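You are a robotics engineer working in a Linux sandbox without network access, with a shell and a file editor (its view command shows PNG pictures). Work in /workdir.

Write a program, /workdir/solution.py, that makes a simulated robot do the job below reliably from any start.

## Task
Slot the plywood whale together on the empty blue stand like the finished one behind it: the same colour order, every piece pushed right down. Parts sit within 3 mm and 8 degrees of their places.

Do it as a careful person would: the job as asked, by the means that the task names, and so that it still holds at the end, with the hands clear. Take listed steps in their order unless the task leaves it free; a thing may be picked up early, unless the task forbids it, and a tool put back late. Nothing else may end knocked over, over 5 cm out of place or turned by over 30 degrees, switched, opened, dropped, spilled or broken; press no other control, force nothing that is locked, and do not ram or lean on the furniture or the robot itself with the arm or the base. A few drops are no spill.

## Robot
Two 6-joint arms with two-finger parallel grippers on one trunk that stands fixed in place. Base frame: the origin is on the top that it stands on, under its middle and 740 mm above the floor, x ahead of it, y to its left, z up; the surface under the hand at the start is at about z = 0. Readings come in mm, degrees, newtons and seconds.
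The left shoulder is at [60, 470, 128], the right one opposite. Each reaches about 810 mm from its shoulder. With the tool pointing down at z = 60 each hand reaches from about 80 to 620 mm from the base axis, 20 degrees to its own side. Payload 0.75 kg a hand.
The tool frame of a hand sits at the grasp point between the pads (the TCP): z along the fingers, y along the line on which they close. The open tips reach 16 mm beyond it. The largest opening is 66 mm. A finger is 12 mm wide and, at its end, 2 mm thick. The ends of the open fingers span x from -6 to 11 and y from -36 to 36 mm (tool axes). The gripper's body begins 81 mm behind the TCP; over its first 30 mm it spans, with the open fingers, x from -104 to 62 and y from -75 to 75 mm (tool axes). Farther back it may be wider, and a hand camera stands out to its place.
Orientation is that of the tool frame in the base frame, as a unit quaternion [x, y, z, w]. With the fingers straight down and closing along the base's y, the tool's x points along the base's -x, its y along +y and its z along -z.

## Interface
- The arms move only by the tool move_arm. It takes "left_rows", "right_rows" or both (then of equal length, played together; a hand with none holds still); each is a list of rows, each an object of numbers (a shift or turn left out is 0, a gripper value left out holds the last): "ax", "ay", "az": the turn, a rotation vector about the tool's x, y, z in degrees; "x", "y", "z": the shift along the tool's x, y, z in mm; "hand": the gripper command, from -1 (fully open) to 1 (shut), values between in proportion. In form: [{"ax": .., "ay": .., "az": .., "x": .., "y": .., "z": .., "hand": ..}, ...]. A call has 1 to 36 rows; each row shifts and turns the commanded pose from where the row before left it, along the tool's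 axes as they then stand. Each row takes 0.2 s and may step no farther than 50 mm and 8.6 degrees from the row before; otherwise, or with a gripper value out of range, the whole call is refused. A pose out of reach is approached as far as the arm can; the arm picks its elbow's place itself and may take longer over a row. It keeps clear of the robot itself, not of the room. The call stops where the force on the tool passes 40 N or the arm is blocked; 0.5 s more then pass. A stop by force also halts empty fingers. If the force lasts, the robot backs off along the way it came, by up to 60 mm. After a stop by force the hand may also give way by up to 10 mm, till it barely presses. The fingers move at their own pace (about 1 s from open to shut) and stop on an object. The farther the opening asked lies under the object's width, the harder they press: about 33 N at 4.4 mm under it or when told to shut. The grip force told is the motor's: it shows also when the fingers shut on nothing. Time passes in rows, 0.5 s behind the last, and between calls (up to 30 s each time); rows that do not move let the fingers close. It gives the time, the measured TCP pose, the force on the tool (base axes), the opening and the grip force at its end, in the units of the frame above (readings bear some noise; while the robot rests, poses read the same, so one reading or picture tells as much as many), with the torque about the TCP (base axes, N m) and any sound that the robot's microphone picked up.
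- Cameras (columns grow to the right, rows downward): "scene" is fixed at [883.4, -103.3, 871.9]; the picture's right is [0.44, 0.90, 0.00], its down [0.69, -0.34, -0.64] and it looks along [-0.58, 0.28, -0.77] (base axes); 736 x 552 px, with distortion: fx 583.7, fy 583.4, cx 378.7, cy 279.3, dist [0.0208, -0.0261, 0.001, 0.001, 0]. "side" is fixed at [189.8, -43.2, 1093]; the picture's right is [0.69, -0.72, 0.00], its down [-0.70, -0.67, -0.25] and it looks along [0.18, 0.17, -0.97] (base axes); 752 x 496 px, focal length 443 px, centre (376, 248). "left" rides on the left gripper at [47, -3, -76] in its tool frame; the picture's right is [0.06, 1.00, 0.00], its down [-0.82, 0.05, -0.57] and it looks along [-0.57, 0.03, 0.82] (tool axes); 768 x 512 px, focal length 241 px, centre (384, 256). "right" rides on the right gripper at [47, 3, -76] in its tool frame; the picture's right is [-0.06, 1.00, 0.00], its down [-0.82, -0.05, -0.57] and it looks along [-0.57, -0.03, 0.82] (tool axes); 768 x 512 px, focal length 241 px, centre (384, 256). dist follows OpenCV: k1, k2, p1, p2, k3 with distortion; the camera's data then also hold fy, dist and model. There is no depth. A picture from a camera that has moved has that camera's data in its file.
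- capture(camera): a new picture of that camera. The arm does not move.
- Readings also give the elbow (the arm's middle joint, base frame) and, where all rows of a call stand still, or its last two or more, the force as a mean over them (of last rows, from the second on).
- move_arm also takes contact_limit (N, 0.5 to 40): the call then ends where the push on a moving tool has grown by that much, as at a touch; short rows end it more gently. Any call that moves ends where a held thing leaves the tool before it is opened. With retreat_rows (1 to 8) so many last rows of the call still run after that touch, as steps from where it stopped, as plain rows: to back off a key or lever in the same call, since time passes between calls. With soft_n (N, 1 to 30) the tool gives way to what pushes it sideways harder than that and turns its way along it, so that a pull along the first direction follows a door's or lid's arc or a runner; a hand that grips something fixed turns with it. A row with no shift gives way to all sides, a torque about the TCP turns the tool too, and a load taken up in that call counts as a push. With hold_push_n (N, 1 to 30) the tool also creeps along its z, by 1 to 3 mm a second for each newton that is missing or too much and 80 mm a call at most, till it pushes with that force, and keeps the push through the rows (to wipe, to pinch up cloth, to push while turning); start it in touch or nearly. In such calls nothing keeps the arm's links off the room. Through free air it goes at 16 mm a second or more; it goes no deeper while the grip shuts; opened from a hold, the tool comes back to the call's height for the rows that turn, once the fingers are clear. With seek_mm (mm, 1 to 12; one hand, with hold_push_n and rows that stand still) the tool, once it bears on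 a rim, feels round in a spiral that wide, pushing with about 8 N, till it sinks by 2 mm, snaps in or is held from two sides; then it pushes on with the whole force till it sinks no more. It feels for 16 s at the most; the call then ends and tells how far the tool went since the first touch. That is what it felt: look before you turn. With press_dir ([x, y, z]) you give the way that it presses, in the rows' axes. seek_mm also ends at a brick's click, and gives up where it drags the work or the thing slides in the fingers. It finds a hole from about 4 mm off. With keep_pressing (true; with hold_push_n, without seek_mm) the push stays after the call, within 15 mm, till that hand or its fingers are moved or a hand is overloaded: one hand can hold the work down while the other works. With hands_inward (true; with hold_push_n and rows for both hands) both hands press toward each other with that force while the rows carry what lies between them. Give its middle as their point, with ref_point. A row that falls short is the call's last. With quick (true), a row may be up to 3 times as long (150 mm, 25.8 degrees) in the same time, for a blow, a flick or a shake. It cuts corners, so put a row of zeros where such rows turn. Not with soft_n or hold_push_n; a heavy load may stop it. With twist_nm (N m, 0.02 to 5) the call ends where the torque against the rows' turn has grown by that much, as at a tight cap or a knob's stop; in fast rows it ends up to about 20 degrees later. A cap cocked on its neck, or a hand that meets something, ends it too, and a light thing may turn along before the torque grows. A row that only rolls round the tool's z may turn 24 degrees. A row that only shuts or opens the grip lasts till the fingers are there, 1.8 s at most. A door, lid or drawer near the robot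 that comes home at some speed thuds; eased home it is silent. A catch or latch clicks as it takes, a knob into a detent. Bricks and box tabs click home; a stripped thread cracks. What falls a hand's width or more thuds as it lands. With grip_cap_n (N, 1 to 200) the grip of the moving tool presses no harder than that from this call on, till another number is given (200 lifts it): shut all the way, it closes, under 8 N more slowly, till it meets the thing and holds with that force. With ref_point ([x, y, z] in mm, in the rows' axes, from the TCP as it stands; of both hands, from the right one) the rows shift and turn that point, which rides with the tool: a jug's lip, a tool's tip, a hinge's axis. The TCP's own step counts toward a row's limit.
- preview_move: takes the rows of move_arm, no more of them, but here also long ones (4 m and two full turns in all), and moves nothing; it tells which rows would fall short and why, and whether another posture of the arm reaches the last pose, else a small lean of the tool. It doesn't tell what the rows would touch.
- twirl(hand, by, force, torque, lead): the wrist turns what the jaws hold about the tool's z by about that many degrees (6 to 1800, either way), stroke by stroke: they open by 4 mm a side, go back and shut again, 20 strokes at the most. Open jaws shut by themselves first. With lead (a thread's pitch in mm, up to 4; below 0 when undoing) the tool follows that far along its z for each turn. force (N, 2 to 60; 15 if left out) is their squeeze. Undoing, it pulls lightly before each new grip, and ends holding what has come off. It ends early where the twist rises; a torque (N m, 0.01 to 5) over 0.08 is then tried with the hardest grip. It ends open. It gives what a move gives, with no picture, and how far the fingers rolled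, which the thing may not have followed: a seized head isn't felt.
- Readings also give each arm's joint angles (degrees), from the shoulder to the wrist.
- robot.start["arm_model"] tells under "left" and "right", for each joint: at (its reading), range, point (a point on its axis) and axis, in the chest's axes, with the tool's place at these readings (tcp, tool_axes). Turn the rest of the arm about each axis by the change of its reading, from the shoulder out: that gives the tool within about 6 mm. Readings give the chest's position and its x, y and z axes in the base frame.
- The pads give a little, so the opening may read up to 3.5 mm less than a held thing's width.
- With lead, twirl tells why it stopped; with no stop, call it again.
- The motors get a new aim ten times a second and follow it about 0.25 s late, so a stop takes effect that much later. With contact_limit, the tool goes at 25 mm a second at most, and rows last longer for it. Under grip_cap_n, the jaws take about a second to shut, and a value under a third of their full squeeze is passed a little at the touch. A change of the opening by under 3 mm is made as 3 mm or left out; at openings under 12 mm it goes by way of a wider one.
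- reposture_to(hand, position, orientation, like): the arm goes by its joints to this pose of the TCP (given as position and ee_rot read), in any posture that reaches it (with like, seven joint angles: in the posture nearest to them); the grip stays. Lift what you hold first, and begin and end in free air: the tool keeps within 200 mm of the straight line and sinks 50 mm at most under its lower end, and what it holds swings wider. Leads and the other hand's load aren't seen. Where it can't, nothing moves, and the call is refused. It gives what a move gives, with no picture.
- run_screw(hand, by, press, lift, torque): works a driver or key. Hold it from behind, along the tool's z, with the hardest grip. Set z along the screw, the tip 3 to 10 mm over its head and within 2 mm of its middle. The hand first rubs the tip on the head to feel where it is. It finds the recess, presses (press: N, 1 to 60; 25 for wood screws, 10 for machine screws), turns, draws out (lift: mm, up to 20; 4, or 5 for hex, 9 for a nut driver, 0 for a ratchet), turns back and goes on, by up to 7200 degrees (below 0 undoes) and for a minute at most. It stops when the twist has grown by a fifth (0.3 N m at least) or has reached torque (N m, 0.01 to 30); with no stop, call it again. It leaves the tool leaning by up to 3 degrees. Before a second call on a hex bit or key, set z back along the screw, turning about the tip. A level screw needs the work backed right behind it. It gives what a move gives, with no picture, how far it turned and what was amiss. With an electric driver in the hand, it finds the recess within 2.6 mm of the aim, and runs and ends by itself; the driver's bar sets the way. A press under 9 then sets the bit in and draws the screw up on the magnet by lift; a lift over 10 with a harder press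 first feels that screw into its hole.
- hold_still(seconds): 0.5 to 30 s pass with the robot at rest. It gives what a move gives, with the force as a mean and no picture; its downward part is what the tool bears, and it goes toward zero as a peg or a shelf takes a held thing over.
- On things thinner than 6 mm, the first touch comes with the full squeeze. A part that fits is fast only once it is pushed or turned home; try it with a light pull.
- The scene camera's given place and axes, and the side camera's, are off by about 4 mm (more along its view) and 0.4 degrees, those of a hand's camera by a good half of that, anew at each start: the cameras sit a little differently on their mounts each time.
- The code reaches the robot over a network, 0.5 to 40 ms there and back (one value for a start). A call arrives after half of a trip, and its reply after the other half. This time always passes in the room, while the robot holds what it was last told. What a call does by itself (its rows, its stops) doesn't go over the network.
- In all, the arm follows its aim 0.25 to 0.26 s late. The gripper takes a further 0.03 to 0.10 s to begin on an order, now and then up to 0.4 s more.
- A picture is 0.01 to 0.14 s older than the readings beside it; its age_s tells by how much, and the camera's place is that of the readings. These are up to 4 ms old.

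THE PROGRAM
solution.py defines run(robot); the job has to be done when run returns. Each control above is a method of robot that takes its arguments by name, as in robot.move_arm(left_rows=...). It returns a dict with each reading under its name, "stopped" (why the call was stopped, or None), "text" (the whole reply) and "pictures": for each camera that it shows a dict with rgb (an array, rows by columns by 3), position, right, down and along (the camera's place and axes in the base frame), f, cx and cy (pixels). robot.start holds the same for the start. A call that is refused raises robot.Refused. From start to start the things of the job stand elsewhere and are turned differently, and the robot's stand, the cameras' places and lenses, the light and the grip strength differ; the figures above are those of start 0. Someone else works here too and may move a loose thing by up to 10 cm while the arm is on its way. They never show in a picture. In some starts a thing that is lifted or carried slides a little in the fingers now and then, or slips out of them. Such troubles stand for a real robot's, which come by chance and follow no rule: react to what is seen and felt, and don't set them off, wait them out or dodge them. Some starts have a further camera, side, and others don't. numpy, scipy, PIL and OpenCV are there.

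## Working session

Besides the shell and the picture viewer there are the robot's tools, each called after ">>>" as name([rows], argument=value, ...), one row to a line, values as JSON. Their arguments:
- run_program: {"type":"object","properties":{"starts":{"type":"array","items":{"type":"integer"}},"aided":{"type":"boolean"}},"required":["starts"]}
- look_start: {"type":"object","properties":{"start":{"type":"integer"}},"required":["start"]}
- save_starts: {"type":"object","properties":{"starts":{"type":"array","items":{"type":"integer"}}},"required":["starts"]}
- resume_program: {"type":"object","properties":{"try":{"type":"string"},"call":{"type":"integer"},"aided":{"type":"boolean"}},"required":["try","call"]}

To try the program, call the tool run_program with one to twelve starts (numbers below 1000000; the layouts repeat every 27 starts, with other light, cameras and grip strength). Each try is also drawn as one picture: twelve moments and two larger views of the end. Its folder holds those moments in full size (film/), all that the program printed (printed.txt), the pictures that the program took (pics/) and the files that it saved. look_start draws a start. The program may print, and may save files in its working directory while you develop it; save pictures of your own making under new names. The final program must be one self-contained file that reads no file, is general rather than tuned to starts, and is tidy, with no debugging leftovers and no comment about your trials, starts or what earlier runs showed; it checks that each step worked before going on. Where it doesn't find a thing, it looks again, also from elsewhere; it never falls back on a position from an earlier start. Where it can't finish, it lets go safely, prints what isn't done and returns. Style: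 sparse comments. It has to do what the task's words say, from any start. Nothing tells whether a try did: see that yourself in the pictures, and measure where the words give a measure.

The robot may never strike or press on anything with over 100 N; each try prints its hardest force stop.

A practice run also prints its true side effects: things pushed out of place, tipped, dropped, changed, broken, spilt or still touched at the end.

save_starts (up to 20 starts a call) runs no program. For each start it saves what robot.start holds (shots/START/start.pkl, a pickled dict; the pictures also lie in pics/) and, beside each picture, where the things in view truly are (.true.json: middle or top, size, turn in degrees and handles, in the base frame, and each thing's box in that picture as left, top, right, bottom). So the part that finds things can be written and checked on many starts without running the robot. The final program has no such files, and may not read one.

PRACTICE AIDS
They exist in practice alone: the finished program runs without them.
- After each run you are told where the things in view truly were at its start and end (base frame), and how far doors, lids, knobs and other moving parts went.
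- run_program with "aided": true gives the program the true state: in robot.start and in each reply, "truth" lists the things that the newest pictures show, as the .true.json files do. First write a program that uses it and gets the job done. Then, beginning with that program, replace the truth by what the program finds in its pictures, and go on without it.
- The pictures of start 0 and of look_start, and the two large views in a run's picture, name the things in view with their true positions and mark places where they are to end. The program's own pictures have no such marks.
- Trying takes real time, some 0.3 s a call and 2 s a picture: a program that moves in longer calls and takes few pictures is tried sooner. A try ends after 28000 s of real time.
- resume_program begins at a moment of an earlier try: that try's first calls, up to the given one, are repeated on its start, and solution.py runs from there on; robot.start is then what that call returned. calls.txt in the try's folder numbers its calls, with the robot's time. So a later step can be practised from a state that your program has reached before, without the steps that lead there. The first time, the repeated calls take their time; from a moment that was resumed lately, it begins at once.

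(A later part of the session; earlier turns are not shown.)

```bash
cd /workdir; cat src/a_geom.py src/b_shape.py src/c_kit.py
```

```text
import itertools

import cv2
import numpy as np
from scipy import ndimage
from scipy.optimize import linear_sum_assignment
from scipy.spatial.distance import cdist
from scipy.spatial.transform import Rotation


# ---------------------------------------------------------------- frames

def frame(p=(0, 0, 0), R=np.eye(3)):
    T = np.eye(4)
    T[:3, :3], T[:3, 3] = R, p
    return T


def shift(x=0.0, y=0.0, z=0.0):
    return frame((x, y, z))


def turn(axis, degrees):
    return frame(R=Rotation.from_euler(axis, degrees, degrees=True).as_matrix())


def inv(T):
    return frame(-T[:3, :3].T @ T[:3, 3], T[:3, :3].T)


def apply(T, points):
    return np.asarray(points, float) @ T[:3, :3].T + T[:3, 3]


def from_vec(v):
    """Six numbers (a shift in mm, a rotation vector in degrees) as a frame."""
    return frame(v[:3], Rotation.from_rotvec(v[3:], degrees=True).as_matrix())


def to_vec(T):
    return np.r_[T[:3, 3], Rotation.from_matrix(T[:3, :3]).as_rotvec(degrees=True)]


def heading(T):
    return np.degrees(np.arctan2(T[1, 0], T[0, 0]))


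def on_table(x, y, yaw):
    return shift(x, y) @ turn("z", yaw)


def unit(v):
    return v / np.maximum(np.linalg.norm(v, axis=-1, keepdims=True), 1e-9)


# ---------------------------------------------------------------- shapes

class Shape:
    """An extruded outline: an upright plate (x, z) or a slab that lies flat (x, y)."""
    CELL, RIM = 0.5, 12.0

    def __init__(self, outline, thick, upright=True, bevel=0.3):
        poly = np.array(outline, float)
        if cv2.contourArea(poly.astype(np.float32), oriented=True) < 0:
            poly = poly[::-1]
        self.poly, self.half, self.bevel = poly, thick / 2, bevel
        self.place = turn("x", 90) if upright else shift(z=thick / 2)
        sides = np.roll(poly, -1, 0) - poly
        self.side_normal = unit(sides[:, ::-1] * [1, -1])
        before = np.roll(sides, 1, 0)
        self.convex = before[:, 0] * sides[:, 1] - before[:, 1] * sides[:, 0] > 0
        ends = np.cumsum(np.linalg.norm(sides, axis=1))
        along = np.arange(0.6, ends[-1], 1.25)
        k = np.searchsorted(ends, along)
        self.rim = poly[k] + sides[k] - unit(sides[k]) * (ends[k] - along)[:, None]
        self.rim_normal = self.side_normal[k]
        self.low, self.high = poly.min(0), poly.max(0)
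        self.middle = apply(self.place, np.r_[(self.low + self.high) / 2, 0])
        self.radius = np.linalg.norm(np.r_[self.high - self.low, thick]) / 2
        size = np.ceil((self.high - self.low + 2 * self.RIM) / self.CELL).astype(int)
        mask = np.zeros(size[::-1], np.uint8)
        cv2.fillPoly(mask, [np.round(self.cells(poly) * 16).astype(np.int32)], 1, shift=4)
        self.field = (ndimage.distance_transform_edt(mask == 0) - ndimage.distance_transform_edt(mask)) * self.CELL

    def cells(self, uv):
        return (uv - self.low + self.RIM) / self.CELL

    def outside(self, uv):
        """Signed distance from the outline."""
        c = self.cells(uv)
        k = np.clip(np.round(c), 0, np.array(self.field.shape[::-1]) - 1).astype(int)
        return self.field[k[..., 1], k[..., 0]] + np.linalg.norm(np.maximum(abs(c - k) - 0.5, 0), axis=-1) * self.CELL

    def distance(self, points):
        p = apply(inv(self.place), points)
        d = np.stack([self.outside(p[..., :2]), abs(p[..., 2]) - self.half], -1)
        return np.linalg.norm(np.maximum(d, 0), axis=-1) + np.minimum(d.max(-1), 0)

    def inner_points(self, pitch, margin):
        grid = np.mgrid[self.low[0]:self.high[0]:pitch, self.low[1]:self.high[1]:pitch].reshape(2, -1).T + pitch / 2
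        return grid[self.outside(grid) < -margin]

    def balls(self, T):
        """Balls that fill a plate which lies at T."""
        spots = np.vstack([(self.rim - self.half * self.rim_normal)[::5], self.inner_points(14, 6)])
        return np.c_[apply(T @ self.place, np.c_[spots, 0 * spots[:, 0]]), 0 * spots[:, 0] + self.half]

    def contour(self, eye):
        """Points of the silhouette seen from eye, with the surface normals there."""
        eye = apply(inv(self.place), eye)
        facing = ((eye[:2] - self.rim) * self.rim_normal).sum(1) > 0
        points, tangents, outward = [], [], []
        for s in (-1, 1):
            k = facing != (s * eye[2] > self.half)
            n, one = self.rim_normal[k], np.ones((k.sum(), 1))
            points.append(np.hstack([self.rim[k] - self.bevel * n, one * s * (self.half - self.bevel)]))
            tangents.append(np.hstack([n[:, ::-1] * [-1, 1], 0 * one]))
            outward.append(np.hstack([n, s * one]))
        facing = ((eye[:2] - self.poly) * self.side_normal).sum(1) > 0
        k = self.convex & (facing != np.roll(facing, 1))
        n, one = unit(self.side_normal + np.roll(self.side_normal, 1, 0))[k], np.ones((k.sum(), 1))
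        for w in np.linspace(-1, 1, int(self.half * 1.4)) * (self.half - 1.2 - self.bevel):
            points.append(np.hstack([self.poly[k] - self.bevel * n, w * one]))
            tangents.append(one * [0, 0, 1])
            outward.append(np.hstack([n, 0 * one]))
        points, tangents, outward = map(np.vstack, (points, tangents, outward))
        normals = unit(np.cross(tangents, points - eye))
        normals *= np.sign((normals * outward).sum(1))[:, None]
        R = self.place[:3, :3]
        return apply(self.place, points + self.bevel * normals), normals @ R.T

    def hit(self, eye, points):
        """Where the rays from eye through the points first enter the shape (1: at the point)."""
        back = inv(self.place)
        eye = apply(back, eye)
        rays = apply(back, points) - eye
        with np.errstate(divide="ignore", invalid="ignore"):
            a, b = (np.r_[self.low, -self.half] - eye) / rays, (np.r_[self.high, self.half] - eye) / rays
        t, end = np.maximum(np.minimum(a, b).max(1), 0), np.maximum(a, b).min(1)
        found = np.full(len(rays), np.inf)
        speed = np.linalg.norm(rays[:, :2], axis=1) + 1e-6
        live = np.flatnonzero(t <= end)
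        for _ in range(40):
            if not len(live):
                break
            d = self.outside(eye[:2] + rays[live, :2] * t[live, None])
            found[live[d < 0]] = t[live[d < 0]]
            t[live] += np.maximum(d, 0.7) / speed[live]
            live = live[(d >= 0) & (t[live] <= end[live])]
        return found


def rounded_box(length, width, radius):
    arc = np.radians(np.linspace(0, 90, 5))
    corner = np.c_[length / 2 - radius + radius * np.cos(arc), width / 2 - radius + radius * np.sin(arc)]
    return np.vstack([corner, corner[::-1] * [-1, 1], -corner, corner[::-1] * [1, -1]])


# ---------------------------------------------------------------- the kit (mm)

PLY = 6.0
GROOVE_FLOOR = 8.0
SEAT = 8.0
# from the head: place along the back, slot bottom, the back's height on the head's and on the tail's side
SLOTS = [(-89.1, 111.8, 126.7, 130.9), (-59.3, 85.9, 133.6, 133.9), (-31.4, 84.7, 132.9, 131.4), (-3.5, 82.7, 128.3, 125.5),
         (24.4, 78.7, 120.5, 116.8), (52.3, 72.6, 110.3, 105.7), (80.3, 67.6, 98.8, 95.5), (135.8, 120.7, 138.8, 136.8)]
RIB_SIZES = [(58, 106), (58, 104.5), (56, 99), (53, 91), (49, 81), (44, 70)]
RIB_COLOURS = ["red", "orange", "yellow", "green", "blue", "purple"]
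TABS = [(-69.2, -33.7), (47.0, 70.2)]


def back_slot(x, bottom, left, right):
    lip = min(left, right)
    side = np.array([(5.5, lip), (3.4, lip - 4.9), (3.4, bottom)])
    return [(x + 5.5, right + 0.01), *(side + [x, 0]), *(side[::-1] * [-1, 1] + [x, 0]), (x - 5.5, left + 0.01)]


def body_outline():
    line = [(-122.2, 75.8), (-120.1, 64.4), (-115.4, 54.3), (-108, 46.2), (-99, 41.8), (-85.5, 39.3)]
    for a, b in TABS:
        line += [(a, 38.4), (a, 0), (b, 0), (b, 38.4)]
    line += [(85.6, 41.2), (100.4, 44.5), (115.6, 50.3), (129.4, 58.7), (140.7, 70), (148.2, 84), (152.4, 99.6),
             (154.4, 114.3), (153.1, 126.3), (147.7, 134.2), *back_slot(*SLOTS[-1]), (122.8, 134.5), (119, 127.7),
             (118.4, 117.4), (116.8, 106.9), (112, 100.4), (104.6, 95.8), (95.8, 94.5)]
    for slot in SLOTS[-2::-1]:
        line += back_slot(*slot)
    return line + [(-100.3, 123.6), (-110.3, 115.9), (-117.6, 105.3), (-121.7, 90.4)]


def slotted(half, depth):
    """A symmetric piece from the right half of its outline, with a slot up from its foot."""
    half = np.vstack([[(3.4, depth), (3.4, 4.9), (5.5, 0)], half])
    return np.vstack([half, half[half[:, 0] > 0][::-1] * [-1, 1]])


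def rib_outline(width, height, power=3.0):
    angle = np.radians(np.linspace(-84, 90, 30))
    x, z = np.cos(angle).clip(0) ** (2 / power), np.sign(angle) * abs(np.sin(angle)) ** (2 / power)
    half = np.c_[x * width / 2, (z + 1) * height / 2].round(2)
    return slotted(half[half[:, 0] > 6], height / 2)


TAIL = slotted([(18, 0), (18, 10), (14, 28), (20, 36), (32, 44), (41, 56), (43.5, 68), (38, 71), (22, 66), (8, 58), (0, 54)], 17)
SPOUT = slotted([(15, 0), (15, 10), (9, 25), (9, 38), (16, 42), (24, 44), (27, 52), (24, 60), (17, 62), (11, 60), (8, 68), (0, 71)], 17)

DEPTHS = [17, *(h / 2 for _, h in RIB_SIZES), 17]
BODY = Shape(body_outline(), PLY)
PIECES = [Shape(line, PLY) for line in [SPOUT, *(rib_outline(*size) for size in RIB_SIZES), TAIL]]
STAND = Shape(rounded_box(220, 90, 6), 24, False, 0.8)
RAIL = Shape(rounded_box(200, 56, 4), 22, False, 2)
BLOCK = Shape(rounded_box(176, 84, 4), 22, False, 2)
```

```bash
cd /workdir; cat src/d_vision.py
```

```text
# ---------------------------------------------------------------- what is where

class Thing:
    """A frame that rides on its parent, with a shape and a colour if it can be seen."""

    def __init__(self, name, parent=None, pose=np.eye(4), shape=None, colour=""):
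        self.name, self.parent, self.pose, self.shape, self.colour = name, parent, pose, shape, colour

    def world(self):
        return self.pose if self.parent is None else self.parent.world() @ self.pose

    def rides_on(self, other):
        return self is other or (self.parent is not None and self.parent.rides_on(other))

    def nudge(self, move):
        self.pose = self.pose @ from_vec(move)

    def lever(self):
        return np.eye(6)


def carry_over(T):
    """Turns a small move of the frame T into the same move of the frame that T is given in."""
    R, M = T[:3, :3], np.zeros((6, 6))
    M[:3, :3], M[3:, 3:], M[:3, 3:] = R, R, np.radians(np.cross(T[:3, 3], R.T).T)
    return M


class Belief:
    """How far off the things may be: one covariance over six numbers (mm, degrees) for each."""

    def __init__(self):
        self.things, self.cov = [], np.zeros((0, 0))

    def span(self, thing):
        if thing not in self.things:
            self.things.append(thing)
            self.cov = np.pad(self.cov, (0, 6))
        first = 6 * self.things.index(thing)
        return slice(first, first + 6)

    def loosen(self, thing, give, about=np.eye(4)):
        k, root = self.span(thing), carry_over(about) * give
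        self.cov[k, k] += root @ root.T

    def put(self, thing, parent, pose, give, about=np.eye(4)):
        k = self.span(thing)
        self.cov[k], self.cov[:, k], thing.parent, thing.pose = 0, 0, parent, pose
        self.loosen(thing, give, about)

    def slopes(self, thing, reference):
        """How each of the numbers moves the thing, in its own axes, against the reference."""
        back, A = inv(thing.world()), np.zeros((6, len(self.cov)))
        for node in self.things:
            sign = thing.rides_on(node) - (reference is not None and reference.rides_on(node))
            if sign:
                A[:, self.span(node)] = sign * carry_over(back @ node.world()) @ node.lever()
        return A

    def spread(self, thing, reference=None):
        A = self.slopes(thing, reference)
        return np.sqrt(np.diag(A @ self.cov @ A.T).clip(0))

    def remember(self):
        return [(t, dict(vars(t))) for t in self.things], self.cov.copy()

    def recall(self, memory):
        for thing, state in memory[0]:
            vars(thing).update(state)
        self.cov = memory[1].copy()


# ---------------------------------------------------------------- seeing

# hue, its spread, least and most saturation, after balancing on the table's colour
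COLOURS = {"red": (0, 9, 0.5, 1), "orange": (22, 8, 0.7, 1), "yellow": (46, 9, 0.66, 1), "green": (112, 26, 0.35, 1),
           "teal": (179, 20, 0.25, 1), "blue": (221, 14, 0.36, 1), "purple": (277, 22, 0.3, 1),
           "wood": (26, 8, 0.4, 0.66), "table": (48, 9, 0.33, 0.6), "white": (0, 999, 0, 0.3)}
TABLE_RGB = np.array([1.0, 0.88, 0.535])


def step(x, width):
    return np.clip(0.5 + x / width, 0, 1)


def likeness(rgb, colour):
    """How well balanced pixels (0 to 1) fit a colour's name, from 0 to 1."""
    hsv = cv2.cvtColor(np.ascontiguousarray(rgb, np.float32).reshape(-1, 1, 3), cv2.COLOR_RGB2HSV).reshape(rgb.shape)
    hue, sat, value = np.moveaxis(hsv, -1, 0)
    mid, spread, low, high = COLOURS[colour]
    off = abs((hue - mid + 180) % 360 - 180)
    return (step(spread * 1.2 - off, spread * 0.8) * step(sat - low + (low == 0), 0.12) * step(high - sat + (high == 1), 0.1)
            * step(value - (0.28 if colour == "white" else 0.06), 0.06))


def table_balance(rgb):
    """Channel gains that give the table its usual colour."""
    rgb, gains = rgb[::4, ::4].astype(np.float32) / 255, np.ones(3)
    hue, sat, value = np.moveaxis(cv2.cvtColor(rgb, cv2.COLOR_RGB2HSV), -1, 0)
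    table = (hue > 33) & (hue < 65) & (sat > 0.28) & (sat < 0.68) & (value > 0.2) & (value < 0.95)
    if table.mean() > 0.03:
        gains = TABLE_RGB / np.median(rgb[table] / rgb[table].sum(1, keepdims=True), axis=0)
    return np.clip(gains / gains.mean(), 0.8, 1.25)


def camera_pose(picture):
    R = np.array([picture["right"], picture["down"], picture["along"]], float).T
    return frame(picture["position"], Rotation.from_matrix(R).as_matrix())


def sample(image, px):
    flat = np.clip(px, -1e4, 1e4).reshape(-1, 2).astype(np.float32)
    count = len(flat)
    flat = np.vstack([flat, np.zeros((1024 - count % 1024, 2), np.float32)]).reshape(-1, 1024, 2)
    out = cv2.remap(image, flat, None, cv2.INTER_LINEAR, borderMode=cv2.BORDER_REPLICATE)
    return out.reshape((-1,) + image.shape[2:])[:count].reshape(px.shape[:-1] + image.shape[2:])


class Eye:
    """What a camera can see past the robot, which is given as balls."""

    def __init__(self, picture, camera, balls):
        self.camera, self.dist = camera, picture.get("dist")
        self.size = np.array(picture["rgb"].shape[1::-1])
        self.f = np.array([picture["f"], picture.get("fy", picture["f"])])
        self.centre = np.array([picture["cx"], picture["cy"]]) - 0.5
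        self.cover = np.full(self.size[::-1], 5000, np.float32)
        centres, radii = apply(inv(camera.world()), balls[:, :3]), balls[:, 3:] + 1.5
        away = np.linalg.norm(centres, axis=1, keepdims=True)
        u = unit(np.cross(centres, [0.01, 1, 0]))
        v, angle = np.cross(unit(centres), u), np.radians(np.arange(0, 360, 30))[:, None, None]
        rings = self.pixels(centres + radii * 1.04 * (u * np.cos(angle) + v * np.sin(angle))).clip(-3000, 3000).astype(np.int32)
        for k in np.argsort(-away[:, 0]):
            if centres[k, 2] > radii[k, 0]:
                cv2.fillConvexPoly(self.cover, rings[:, k].copy(), float(away[k, 0] - radii[k, 0] / 2))

    def pixels(self, local):
        xy = local[..., :2] / np.maximum(local[..., 2:], 1.0)
        if self.dist is not None:
            k1, k2, p1, p2, k3 = self.dist
            r2 = np.minimum((xy ** 2).sum(-1, keepdims=True), 1.5)
            xy = (xy * (1 + r2 * (k1 + r2 * (k2 + r2 * k3))) + 2 * xy * (xy @ [p2, p1])[..., None] + r2 * [p2, p1])
        return xy * self.f + self.centre

    def open_at(self, px, away):
        return ((px > 2) & (px < self.size - 3)).all(-1) & (sample(self.cover, px) > away)

    def project(self, points):
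        """The points' pixels, and whether they are in the picture and in front of the robot."""
        local = apply(inv(self.camera.world()), points)
        px = self.pixels(local)
        return px, (local[..., 2] > 15) & self.open_at(px, np.linalg.norm(local, axis=-1))

    def first_hits(self, points, things):
        """For the rays through the points: how far along them each thing is met."""
        eye = self.camera.world()[:3, 3]
        rays, hits = unit(points - eye), np.full((len(things), len(points)), np.inf)
        for k, thing in enumerate(things):
            T = thing.world()
            if (np.linalg.norm(np.cross(rays, apply(T, thing.shape.middle) - eye), axis=1) < thing.shape.radius).any():
                hits[k] = thing.shape.hit(apply(inv(T), eye), apply(inv(T), points))
        return hits

    def outline(self, thing, scene):
        """The thing's visible silhouette: its own points, their pixels, the normals, the colours behind."""
        camera = self.camera.world()
        T = inv(camera) @ thing.world()
        own, normals = thing.shape.contour(inv(T)[:3, 3])
        local, normals = apply(T, own), normals @ T[:3, :3].T
        px, across, away = self.pixels(local), unit(normals[:, :2]), np.linalg.norm(local, axis=1)
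        keep = np.flatnonzero((local[:, 2] > 15) & self.open_at(px + 3 * across, away) & self.open_at(px - 2 * across, away))
        keep = keep[np.unique(np.c_[px[keep] // 2.5, across[keep] > 0.01], axis=0, return_index=True)[1]]
        own, local, normals, px, across, away = (a[keep] for a in (own, local, normals, px, across, away))
        width = 1.5 * local[:, 2:] / self.f[0]
        spots = np.vstack([local + normals * np.maximum(0.7, width), local - normals * width])
        beyond, within = np.hsplit(self.first_hits(apply(camera, spots), scene), 2)
        others = np.array([t is not thing for t in scene])
        clear = (np.minimum(beyond.min(0), within[others].min(0, initial=np.inf)) > 1 - 2 / away) & np.isinf(beyond[~others][0])
        behind = np.where(np.isfinite(beyond.min(0)), np.array([t.colour for t in scene])[beyond.argmin(0)], "")
        return own[clear], px[clear], across[clear], behind[clear]

    def slopes(self, thing, own, across):
        """The pixels of the thing's points, and how far they go along their normals as it moves."""
        T = inv(self.camera.world()) @ thing.world()
        local = apply(T, own)
        slope = across * self.f / local[:, 2:]
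        slope = np.c_[slope, -(slope * local[:, :2]).sum(1) / local[:, 2]] @ T[:3, :3]
        return self.pixels(local), np.c_[slope, np.radians(np.cross(own, slope))]


class View(Eye):
    """One picture."""

    def __init__(self, picture, camera, balls, balance):
        super().__init__(picture, camera, balls)
        self.rgb = cv2.GaussianBlur(picture["rgb"].astype(np.float32) * (balance / 255).astype(np.float32), (0, 0), 0.5)
        self.maps = {}

    def like(self, colour, blur=0.0):
        if (colour, blur) not in self.maps:
            self.maps[colour, blur] = (cv2.GaussianBlur(self.like(colour), (0, 0), blur) if blur
                                       else likeness(self.rgb, colour).astype(np.float32))
        return self.maps[colour, blur]

    def find_edges(self, px, across, colour, behind, reach):
        """How far along each normal the thing's colour ends, and how plain that edge is."""
        offsets = np.arange(-reach - 4, reach + 4.01, 0.5)
        spots = px[:, None] + across[:, None] * offsets[:, None]
        side = across[:, None, ::-1] * [1, -1]
        profile = sum(sample(self.rgb, spots + k * side) for k in (-0.8, 0, 0.8)) / 3
        mine = ndimage.uniform_filter1d(likeness(profile, colour), 3, axis=1)
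        tone = np.log(profile + 0.06)
        change = tone[:, 4:] - tone[:, :-4]
        change = np.linalg.norm(change - 0.6 * change.mean(-1, keepdims=True), axis=-1)
        k = np.arange(8, len(offsets) - 8)
        strength = change[:, k - 2]
        peak = (strength >= change[:, k - 3]) & (strength > change[:, k - 1]) & (strength > 0.05)
        alike = (behind == colour)[:, None] | (colour == "white")
        score = (peak * np.minimum(strength / 0.2, 1) * (1 + 0.3 * np.minimum(strength, 1)) * mine[:, k - 4]
                 * (1 - np.where(alike, 0.5, 0.9) * mine[:, k + 4]))
        best = k[(score * np.exp(-0.5 * (offsets[k] / reach) ** 2)).argmax(1)]
        rows = np.arange(len(px))
        window = profile[rows[:, None], best[:, None] + np.arange(-4, 5)]
        contrast = window[:, 0] - window[:, -1]
        share = ((window - window[:, -1:]) * contrast[:, None]).sum(-1) / ((contrast ** 2).sum(-1)[:, None] + 1e-6)
        fine = 0.5 * (np.clip(share, -0.2, 1.2).sum(1) - 4.5)
        return offsets[best] + np.clip(fine, -1, 1), np.minimum(score[rows, best - 8], 1)

    def swing(self, seen, scene, degrees):
        """The turn of the camera, up to so many degrees, that best lays the things on their colours."""
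        marks = []
        for thing in seen:
            _, px, across, behind = self.outline(thing, scene)
            k = np.flatnonzero(behind != thing.colour)[::2]
            spots = np.vstack([px[k] - 2 * across[k], px[k] + 3 * across[k]])
            marks.append((thing.colour, 100 * np.c_[(spots - self.centre) / self.f, np.ones(len(spots))]))
        best = np.zeros(3)
        for spans, counts, blur in (((1, 1, 0.5), (13, 13, 3), degrees * 0.4), ((0.25, 0.25, 0.3), (7, 7, 5), 1.0)):
            axes = [np.linspace(-degrees, degrees, n) * span for span, n in zip(spans, counts)]
            turns = best + np.stack(np.meshgrid(*axes), -1).reshape(-1, 3)
            R, score = Rotation.from_rotvec(turns, degrees=True).as_matrix(), -((turns / degrees) ** 2).sum(1)
            for colour, rays in marks:
                inside, outside = np.hsplit(sample(self.like(colour, blur), self.pixels(rays @ R)), 2)
                score += (inside - outside).sum(1)
            best = turns[score.argmax()]
        return np.r_[0, 0, 0, best]


class Fit:
    """Corrects the belief, cameras and arms included, till the silhouettes lie on the pictures' edges."""

    def __init__(self, belief, views, seen, scene, coarse=()):
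        self.belief, self.prior, self.moved = belief, belief.cov, np.zeros(len(belief.cov))
        for view in coarse:
            A = belief.slopes(view.camera, seen[0])
            cov = A @ self.prior @ A.T
            swing = view.swing(seen, scene, float(np.clip(3 * np.sqrt(cov.diagonal()[3:].max()) + 2, 3, 11)))
            self.move_to(self.moved + self.prior @ A.T @ np.linalg.solve(cov + 0.01 * np.eye(6), swing))
        widest = np.inf
        for cap in (13, 8, 5, 3, 2):
            if cap < widest or cap == 2:
                widest = self.match(views, seen, scene, cap)
                for share in (2, 3, 4):
                    self.improve(share)
        self.surprise = self.moved @ np.linalg.solve(self.prior + 1e-6 * np.eye(len(self.prior)), self.moved)

    def move_to(self, moved):
        for thing, move in zip(self.belief.things, (moved - self.moved).reshape(-1, 6)):
            if move.any():
                thing.nudge(move)
        self.moved = moved

    def match(self, views, seen, scene, cap):
        self.marks = []
        for view, thing in itertools.product(views, seen):
            own, px, across, behind = view.outline(thing, scene)
            if len(own) > 5:
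                J = view.slopes(thing, own, across)[1] @ self.belief.slopes(thing, view.camera)
                reach = min(cap, max(2, round(3 * np.sqrt(((J @ self.prior) * J).sum(1).mean()))))
                offset, plain = view.find_edges(px, across, thing.colour, behind, reach)
                self.marks.append((view, thing, own, px + across * offset[:, None], across, plain, reach))
        return max((mark[-1] for mark in self.marks), default=0)

    def improve(self, share):
        count = len(self.moved)
        normal, pull = np.zeros((count, count)), np.zeros(count)
        for view, thing, own, found, across, plain, reach in self.marks:
            px, J = view.slopes(thing, own, across)
            miss, scale = ((found - px) * across).sum(1), max(reach / share, 0.6)
            weight = plain * (plain > 0.15) / (1 + (miss / scale) ** 2) ** 2 / max(1, scale) / (0.4 + len(own) / 80)
            if thing.colour == "wood":
                weight /= 10
            A = self.belief.slopes(thing, view.camera)
            normal += A.T @ (J.T @ (J * weight[:, None])) @ A
            pull += A.T @ (J.T @ (miss * weight))
        cov = np.linalg.solve(np.eye(count) + self.prior @ normal, self.prior)
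        self.belief.cov = (cov + cov.T) / 2
        self.move_to(self.belief.cov @ (pull + normal @ self.moved))

    def support(self, *things, view=None):
        """The share of the things' silhouette points that lie on an edge, and how many points there are."""
        good = total = 0
        for v, thing, own, found, across, plain, _ in self.marks:
            if thing in things and view in (None, v):
                miss = ((found - v.slopes(thing, own, across)[0]) * across).sum(1)
                good, total = good + ((abs(miss) < 1.2) & (plain > 0.15)).sum(), total + len(own)
        return good / max(total, 1), total
```

```bash
cd /workdir; cat src/e_arm.py
```

```text
# ---------------------------------------------------------------- arms

JOINT_LOW = np.array([-170, -95, 24, -168, 16, -168.0])
JOINT_HIGH = np.array([170, 66, 165, 168, 120, 168.0])
UPPER_ARM, FOREARM, HAND = np.array([60, 0, 300.0]), 300.0, 199.7
PAD = np.array([5.0, 0, 7.0])
# along the tool's z: a finger's back and front, and how far its outside stands from the gap
FINGER = np.array([(-70, -21, 21, 28), (-55, -29, 30, 28), (-40, -25, 28, 26), (-20, -15, 18, 18), (0, -6, 14, 9), (16, 0, 11, 2)], float)
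PALM = np.array([(x, y, -96, 20) for x in (-16, 6) for y in np.linspace(-60, 60, 7)]
                + [(x, y, z, 19) for x in (-103, -82, -60) for y in (-10, 10) for z in (-105, -126)]
                + [(52, y, -84, 14) for y in (-12, 12)] + [(36, 0, -100, 20)] + [(0, 0, z, 42) for z in (-135, -170, -205)], float)


def spin(axis, degrees):
    """Rotation matrices about y (1) or z (2) for an array of angles."""
    c, s = np.cos(np.radians(degrees)), np.sin(np.radians(degrees))
    R = np.zeros(np.shape(degrees) + (3, 3))
    i, j = (axis + 1) % 3, (axis + 2) % 3
    R[..., axis, axis], R[..., i, i], R[..., j, j], R[..., i, j], R[..., j, i] = 1, c, c, -s, s
    return R


def hand_balls(gap):
    """Balls (centre and radius, tool frame) that fill the hand."""
    balls = []
    for z in (14, 9, 4, -2, -8, -15, -22, -30, -39, -49, -60, -72):
        back, front, out = (np.interp(z, FINGER[:, 0], FINGER[:, k]) for k in (1, 2, 3))
        inner = (16 - z) * 0.12
        r = max((out - inner) / 2, 1.5)
        count = int(np.ceil((front - back - 2 * r) / max(r, 4))) + 1
        balls += [(x, s * (gap / 2 + out - r), z, r) for x in np.linspace(back + r, front - r, count) for s in (-1, 1)]
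    return np.vstack([balls, PALM])


class Chain(Thing):
    """An arm's tool frame on its base. Joints: waist, shoulder, elbow, forearm roll, wrist pitch, wrist roll."""

    def __init__(self, shoulder):
        super().__init__("arm", Thing("shoulder", pose=shift(*shoulder)))
        self.sign, self.q, self.offsets = -np.sign(shoulder[1]), np.zeros(6), np.zeros(6)
        self.known = (None, None)

    def world(self):
        key = self.q.tobytes() + self.offsets.tobytes() + self.parent.pose.tobytes()
        if key != self.known[0]:
            self.known = (key, self.tool(self.q))
        return self.known[1]

    def nudge(self, move):
        self.offsets = self.offsets + move

    def lever(self):
        return self.jacobian(self.q)

    def links(self, q):
        """The axis of each joint, a point on it, and the tool's frame."""
        q, base = q + self.offsets, self.parent.pose
        waist = base[:3, :3] @ spin(2, self.sign * q[..., 0])
        upper = waist @ spin(1, q[..., 1])
        fore = upper @ spin(1, q[..., 2])
        wrist = fore @ spin(2, self.sign * q[..., 3]) @ spin(1, q[..., 4])
        elbow = base[:3, 3] + upper @ UPPER_ARM
        centre = elbow + fore[..., 2] * FOREARM
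        T = np.zeros(q.shape[:-1] + (4, 4))
        T[..., :3, :3], T[..., :3, 3], T[..., 3, 3] = wrist @ spin(2, self.sign * q[..., 5]), centre + wrist[..., 2] * HAND, 1
        axes = [self.sign * waist[..., 2], upper[..., 1], upper[..., 1], self.sign * fore[..., 2], wrist[..., 1], self.sign * wrist[..., 2]]
        shoulder = np.broadcast_to(base[:3, 3], elbow.shape)
        return np.stack(axes, -2), np.stack([shoulder, shoulder, elbow, centre, centre, centre], -2), T

    def tool(self, q):
        return self.links(q)[2]

    def joints(self, T):
        """The joints for tool frames, with nan beyond reach."""
        T = inv(self.parent.pose) @ T
        w = T[..., :3, 3] - T[..., :3, 2] * HAND
        d, upper = np.linalg.norm(w, axis=-1), np.linalg.norm(UPPER_ARM)
        crook = np.arctan2(UPPER_ARM[0], UPPER_ARM[2])
        with np.errstate(invalid="ignore"):
            elbow = np.degrees(np.arccos((d * d - upper ** 2 - FOREARM ** 2) / (2 * upper * FOREARM)) + crook)
            lift = np.degrees(np.arccos(w[..., 2] / d) - np.arccos((d * d + upper ** 2 - FOREARM ** 2) / (2 * d * upper)) - crook)
        waist = np.degrees(np.arctan2(w[..., 1], w[..., 0]))
        R = np.swapaxes(spin(2, waist) @ spin(1, lift + elbow), -1, -2) @ T[..., :3, :3]
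        roll, pitch, twist = np.degrees([np.arctan2(R[..., 1, 2], R[..., 0, 2]), np.arccos(R[..., 2, 2].clip(-1, 1)),
                                         np.arctan2(R[..., 2, 1], -R[..., 2, 0])])
        return np.stack([self.sign * waist, lift, elbow, self.sign * roll, pitch, self.sign * twist], -1) - self.offsets

    def weight(self, q):
        """The torque (N m) that the arm's weight puts on each joint."""
        axes, points, T = self.links(q)
        shoulder, elbow, wrist = (points[..., k:k + 1, :] for k in (1, 2, 3))
        loads = [(7.8, 0.3 * shoulder + 0.7 * elbow, 2), (7.2, 0.45 * elbow + 0.55 * wrist, 4),
                 (8.8, (T @ [-15, 0, -115, 1])[..., None, :3], 6)]
        return sum((np.cross(at - points, [0, 0, -newtons / 1000]) * axes).sum(-1) * (np.arange(6) < borne_by)
                   for newtons, at, borne_by in loads)

    def jacobian(self, q):
        """The tool's shift (mm) and turn (degrees) in its own axes for a degree of each joint."""
        axes, points, T = self.links(q)
        return np.hstack([np.radians(np.cross(axes, T[:3, 3] - points)) @ T[:3, :3], axes @ T[:3, :3]]).T

    def balls(self, q, hand):
        """Centres and radii of balls that fill the arm and the given hand."""
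        _, points, T = self.links(q)
        shoulder, elbow, wrist = points[..., 1:2, :], points[..., 2:3, :], points[..., 3:4, :]
        t = np.linspace(0, 0.86, 7)[:, None]
        centres = [shoulder + (elbow - shoulder) * (t[4:] + 0.1), elbow + (wrist - elbow) * t,
                   hand[:, :3] @ np.swapaxes(T[..., :3, :3], -1, -2) + T[..., None, :3, 3]]
        return np.concatenate(centres, -2), np.r_[[70] * 3, 55, 48, [42] * 5, hand[:, 3]]


def joint_room(q):
    """Degrees to the nearest joint limit; negative beyond it."""
    return np.nan_to_num(np.minimum(q - JOINT_LOW, JOINT_HIGH - q), nan=-99).min(-1)


def fixtures(chains):
    """Balls that fill the mast and the arms' bases."""
    balls = [(0, 0, 15, 55), (0, 0, 60, 44)] + [(-0.31 * (z - 70), 0, z, 27) for z in range(100, 900, 30)]
    for chain in chains:
        x, y, _ = chain.parent.pose[:3, 3]
        balls += [(x, y, 45, 74), (x, y, 115, 62), (x - 135, y, 20, 68)]
        balls += [(x + 88 * np.cos(a), y + 88 * np.sin(a), 5, 22) for a in np.radians(range(0, 360, 20))]
    return np.array(balls, float)


class Room:
    """What an arm has to keep away from."""

    def __init__(self, things, balls):
        self.solids = [(t.shape, inv(t.world() @ t.shape.place)) for t in things]
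        self.things, self.balls = things, balls

    def clearance(self, centres, radii, far=60.0):
        """The least gap in each posture, up to far."""
        shape = centres.shape[:-1]
        points, radii = centres.reshape(-1, 3), np.broadcast_to(radii, shape).ravel()
        gap = np.minimum(points[:, 2] - radii, far)
        low = np.flatnonzero(points[:, 2] - radii < 420)
        for solid, back in self.solids:
            p = apply(back, points[low])
            near = np.maximum(np.maximum(solid.low - p[:, :2], p[:, :2] - solid.high).max(1), abs(p[:, 2]) - solid.half) - radii[low] < gap[low]
            k = low[near]
            gap[k] = np.minimum(gap[k], solid.distance(apply(solid.place, p[near])) - radii[k])
        for part in np.array_split(np.arange(len(points)), len(points) // 4000 + 1):
            p = points[part]
            reach = self.balls[:, 3:] + radii.max() + far
            balls = self.balls[((self.balls[:, :3] > p.min(0) - reach) & (self.balls[:, :3] < p.max(0) + reach)).all(1)]
            if len(balls):
                gap[part] = np.minimum(gap[part], (cdist(p, balls[:, :3]) - balls[:, 3]).min(1) - radii[part])
        return gap.reshape(shape).min(-1)


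def densify(chain, way, mm, degrees):
    """Points along straight joint moves, no farther apart than this at the tool."""
    out = [way[0]]
    for a, b in zip(way, way[1:]):
        T = chain.tool(np.linspace(a, b, 9))
        length = np.linalg.norm(np.diff(T[:, :3, 3], axis=0), axis=1).max() * 8
        angle = Rotation.from_matrix(np.swapaxes(T[:-1, :3, :3], 1, 2) @ T[1:, :3, :3]).magnitude().max() * 8
        count = int(max(length / mm, np.degrees(angle) / degrees, abs(b - a).max() / degrees / 1.3)) + 1
        out += list(np.linspace(a, b, count + 1)[1:])
    return np.array(out)


def find_way(chain, hand, room, start, goal, margin, rng):
    """Joint waypoints that keep the margin, which may taper to what the two ends have."""
    def gaps(q):
        return room.clearance(*chain.balls(q, hand), far=margin + 1)

    ends = np.array([start, goal])
    end_gaps, end_points = gaps(ends), chain.tool(ends)[:, :3, 3]
    weights = np.array([1, 1, 1, 0.5, 0.5, 0.35])

    def free(a, b):
        q = densify(chain, [a, b], 12, 4)
        away = cdist(chain.tool(q)[:, :3, 3], end_points) + 2 * cdist(q * weights, ends * weights)
        need = np.minimum(margin, (end_gaps - 2 + 0.12 * away).min(1))
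        return all((gaps(q[k::4]) >= need[k::4]).all() for k in (2, 0, 1, 3) if k < len(q))

    if free(start, goal):
        return [start, goal]
    trees = [[[start]], [[goal]]]
    for count in range(700):
        own, other = trees[count % 2], trees[1 - count % 2]
        branch = own[rng.integers(len(own))]
        T = chain.tool(branch[-1])
        if count < 120 or rng.random() < 0.5:
            q = chain.joints(shift(*rng.normal((0, 0, 70), 45)) @ T @ shift(z=-rng.uniform(0, 70)))
        else:
            q = branch[-1] + rng.normal(0, 20, 6) / weights
        if rng.random() < 0.4:
            q = q + (ends[1 - count % 2] - q) * rng.uniform(0, 0.6, 6)
        if joint_room(q) < 0 or gaps(q) < margin or not free(branch[-1], q):
            continue
        own.append(branch + [q])
        for twig in sorted(other, key=lambda w: np.linalg.norm((w[-1] - q) * weights) + 15 * len(w))[:3]:
            if free(q, twig[-1]):
                way = own[-1] + twig[::-1]
                way = way[::-1] if count % 2 else way
                for k in range(len(way) - 2, 0, -1):
                    if free(way[k - 1], way[k + 1]):
                        del way[k]
                return way
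    return None


class Stuck(Exception):
    """A step that didn't work."""


def reading(state, name):
    return frame(state[name + "_position"], Rotation.from_quat(state[name + "_ee_rot"]).as_matrix())


class Arm:
    """Moves one arm. Its aim is set off from the wanted joints by their sag and friction."""
    SAG = np.array([0, 0.13, 0.12, 0.5, 0.35, 0])
    FRICTION, FRICTION_BY_LOAD = np.array([0.15, 0.25, 0.3, 0.25, 0.28, 0.23]), np.array([0, 0.08, 0.05, 0, 0, 0])

    def __init__(self, name, robot, belief):
        self.name, self.robot, self.belief, start = name, robot, belief, robot.start
        shoulder = np.round(np.add(start["chest position"], start["arm_model"][name]["point"][1]))
        self.told, self.chain = Chain(shoulder), Chain(shoulder)
        self.hand = Thing(name + " hand", self.chain)
        self.camera = Thing(name, self.hand, inv(reading(start, name)) @ camera_pose(start["pictures"][name]))
        belief.loosen(self.chain.parent, (4, 4, 2, 0.5, 0.5, 0.5))
        belief.loosen(self.chain, (0.8, 0.8, 1, 2.2, 2, 2))
        belief.loosen(self.camera, (1.8, 1.8, 2.2, 0.2, 0.2, 0.2))
        self.load, self.friction = None, self.FRICTION.copy()
        self.read(start)
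        self.aim = self.q - self.SAG * self.told.weight(self.q)

    def read(self, state):
        self.q = self.chain.q = self.told.joints(reading(state, self.name))
        self.gap = state[self.name + "_finger_gap"]
        self.belief.put(self.hand, self.chain, np.eye(4), (0.3, 0.3, 0.3, 0.1, 0.1, 0.1))

    def pose(self):
        return self.hand.world()

    def bulk(self):
        """Balls that fill the hand and its load, in the tool's frame."""
        if self.load is None:
            return hand_balls(self.gap)
        return np.vstack([hand_balls(PLY), self.load.shape.balls(self.load.pose)])

    def balls(self, q=None, hand=None):
        return np.column_stack(self.chain.balls(self.q if q is None else q, self.bulk() if hand is None else hand))

    def send(self, rows):
        for first in range(0, len(rows), 36):
            state = self.robot.move_arm(**{self.name + "_rows": rows[first:first + 36]})
            self.read(state)
            if state["stopped"]:
                self.aim = self.q
                raise Stuck(f"the {self.name} arm was stopped: {state['stopped']}")

    def follow(self, path, free=True):
        """Goes through the joint positions, one to a row. In free air it learns from what it misses by."""
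        way = np.clip(np.diff(np.vstack([self.q, path]), axis=0) / 0.03, -1, 1)
        load = self.told.weight(path)
        aims = path - self.SAG * load + way * (self.friction + self.FRICTION_BY_LOAD * abs(load))
        T = self.told.tool(densify(self.told, np.vstack([self.aim, aims]), 45, 8))
        self.aim = aims[-1]
        self.send([dict(zip(("x", "y", "z", "ax", "ay", "az"), to_vec(inv(a) @ b).tolist())) for a, b in zip(T, T[1:])] + [{}])
        if free:
            miss = (path[-1] - self.q) * (abs(way[-1]) > 0.9)
            share = 0.3 * miss.clip(-0.5, 0.5)
            self.friction = np.clip(self.friction + share * way[-1], self.FRICTION - 0.25, self.FRICTION + 0.35)
            self.aim = self.aim - 0.8 * (miss - share)

    def travel(self, way):
        path = densify(self.chain, way, 3, 0.6)
        done, picks = 0, []
        for _ in path:
            done += min(int(min(done + 3, len(path) - done) ** 0.65), 10)
            if done >= len(path) - 1:
                break
            picks.append(done)
        self.follow(path[picks + [-1]])

    def line(self, goal, pace=6.0, free=True):
        start = self.pose()
        move = to_vec(inv(start) @ goal)
        count = int(max(np.linalg.norm(move[:3]), 3 * np.linalg.norm(move[3:])) / pace) + 1
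        shares = np.r_[np.arange(1, count), count - 0.3, count] / count if count > 1 else [1]
        path = self.chain.joints(np.array([start @ from_vec(move * share) for share in shares]))
        if joint_room(path).min() < -3:
            raise Stuck(f"the {self.name} arm can't reach")
        self.follow(path, free)

    def settle(self, goal, within, spot=PAD):
        """Corrects till a spot of the tool's frame is this near where the goal has it."""
        for _ in range(5):
            miss = inv(goal) @ self.pose()
            if np.linalg.norm(apply(miss, spot) - spot, axis=-1).max() < within and np.linalg.norm(to_vec(miss)[3:]) < 1.2 * within:
                return True
            self.line(goal)
        return False

    def grip(self, gap):
        self.send([{"hand": float(np.clip(1 - gap / 33, -1, 1))}])
```

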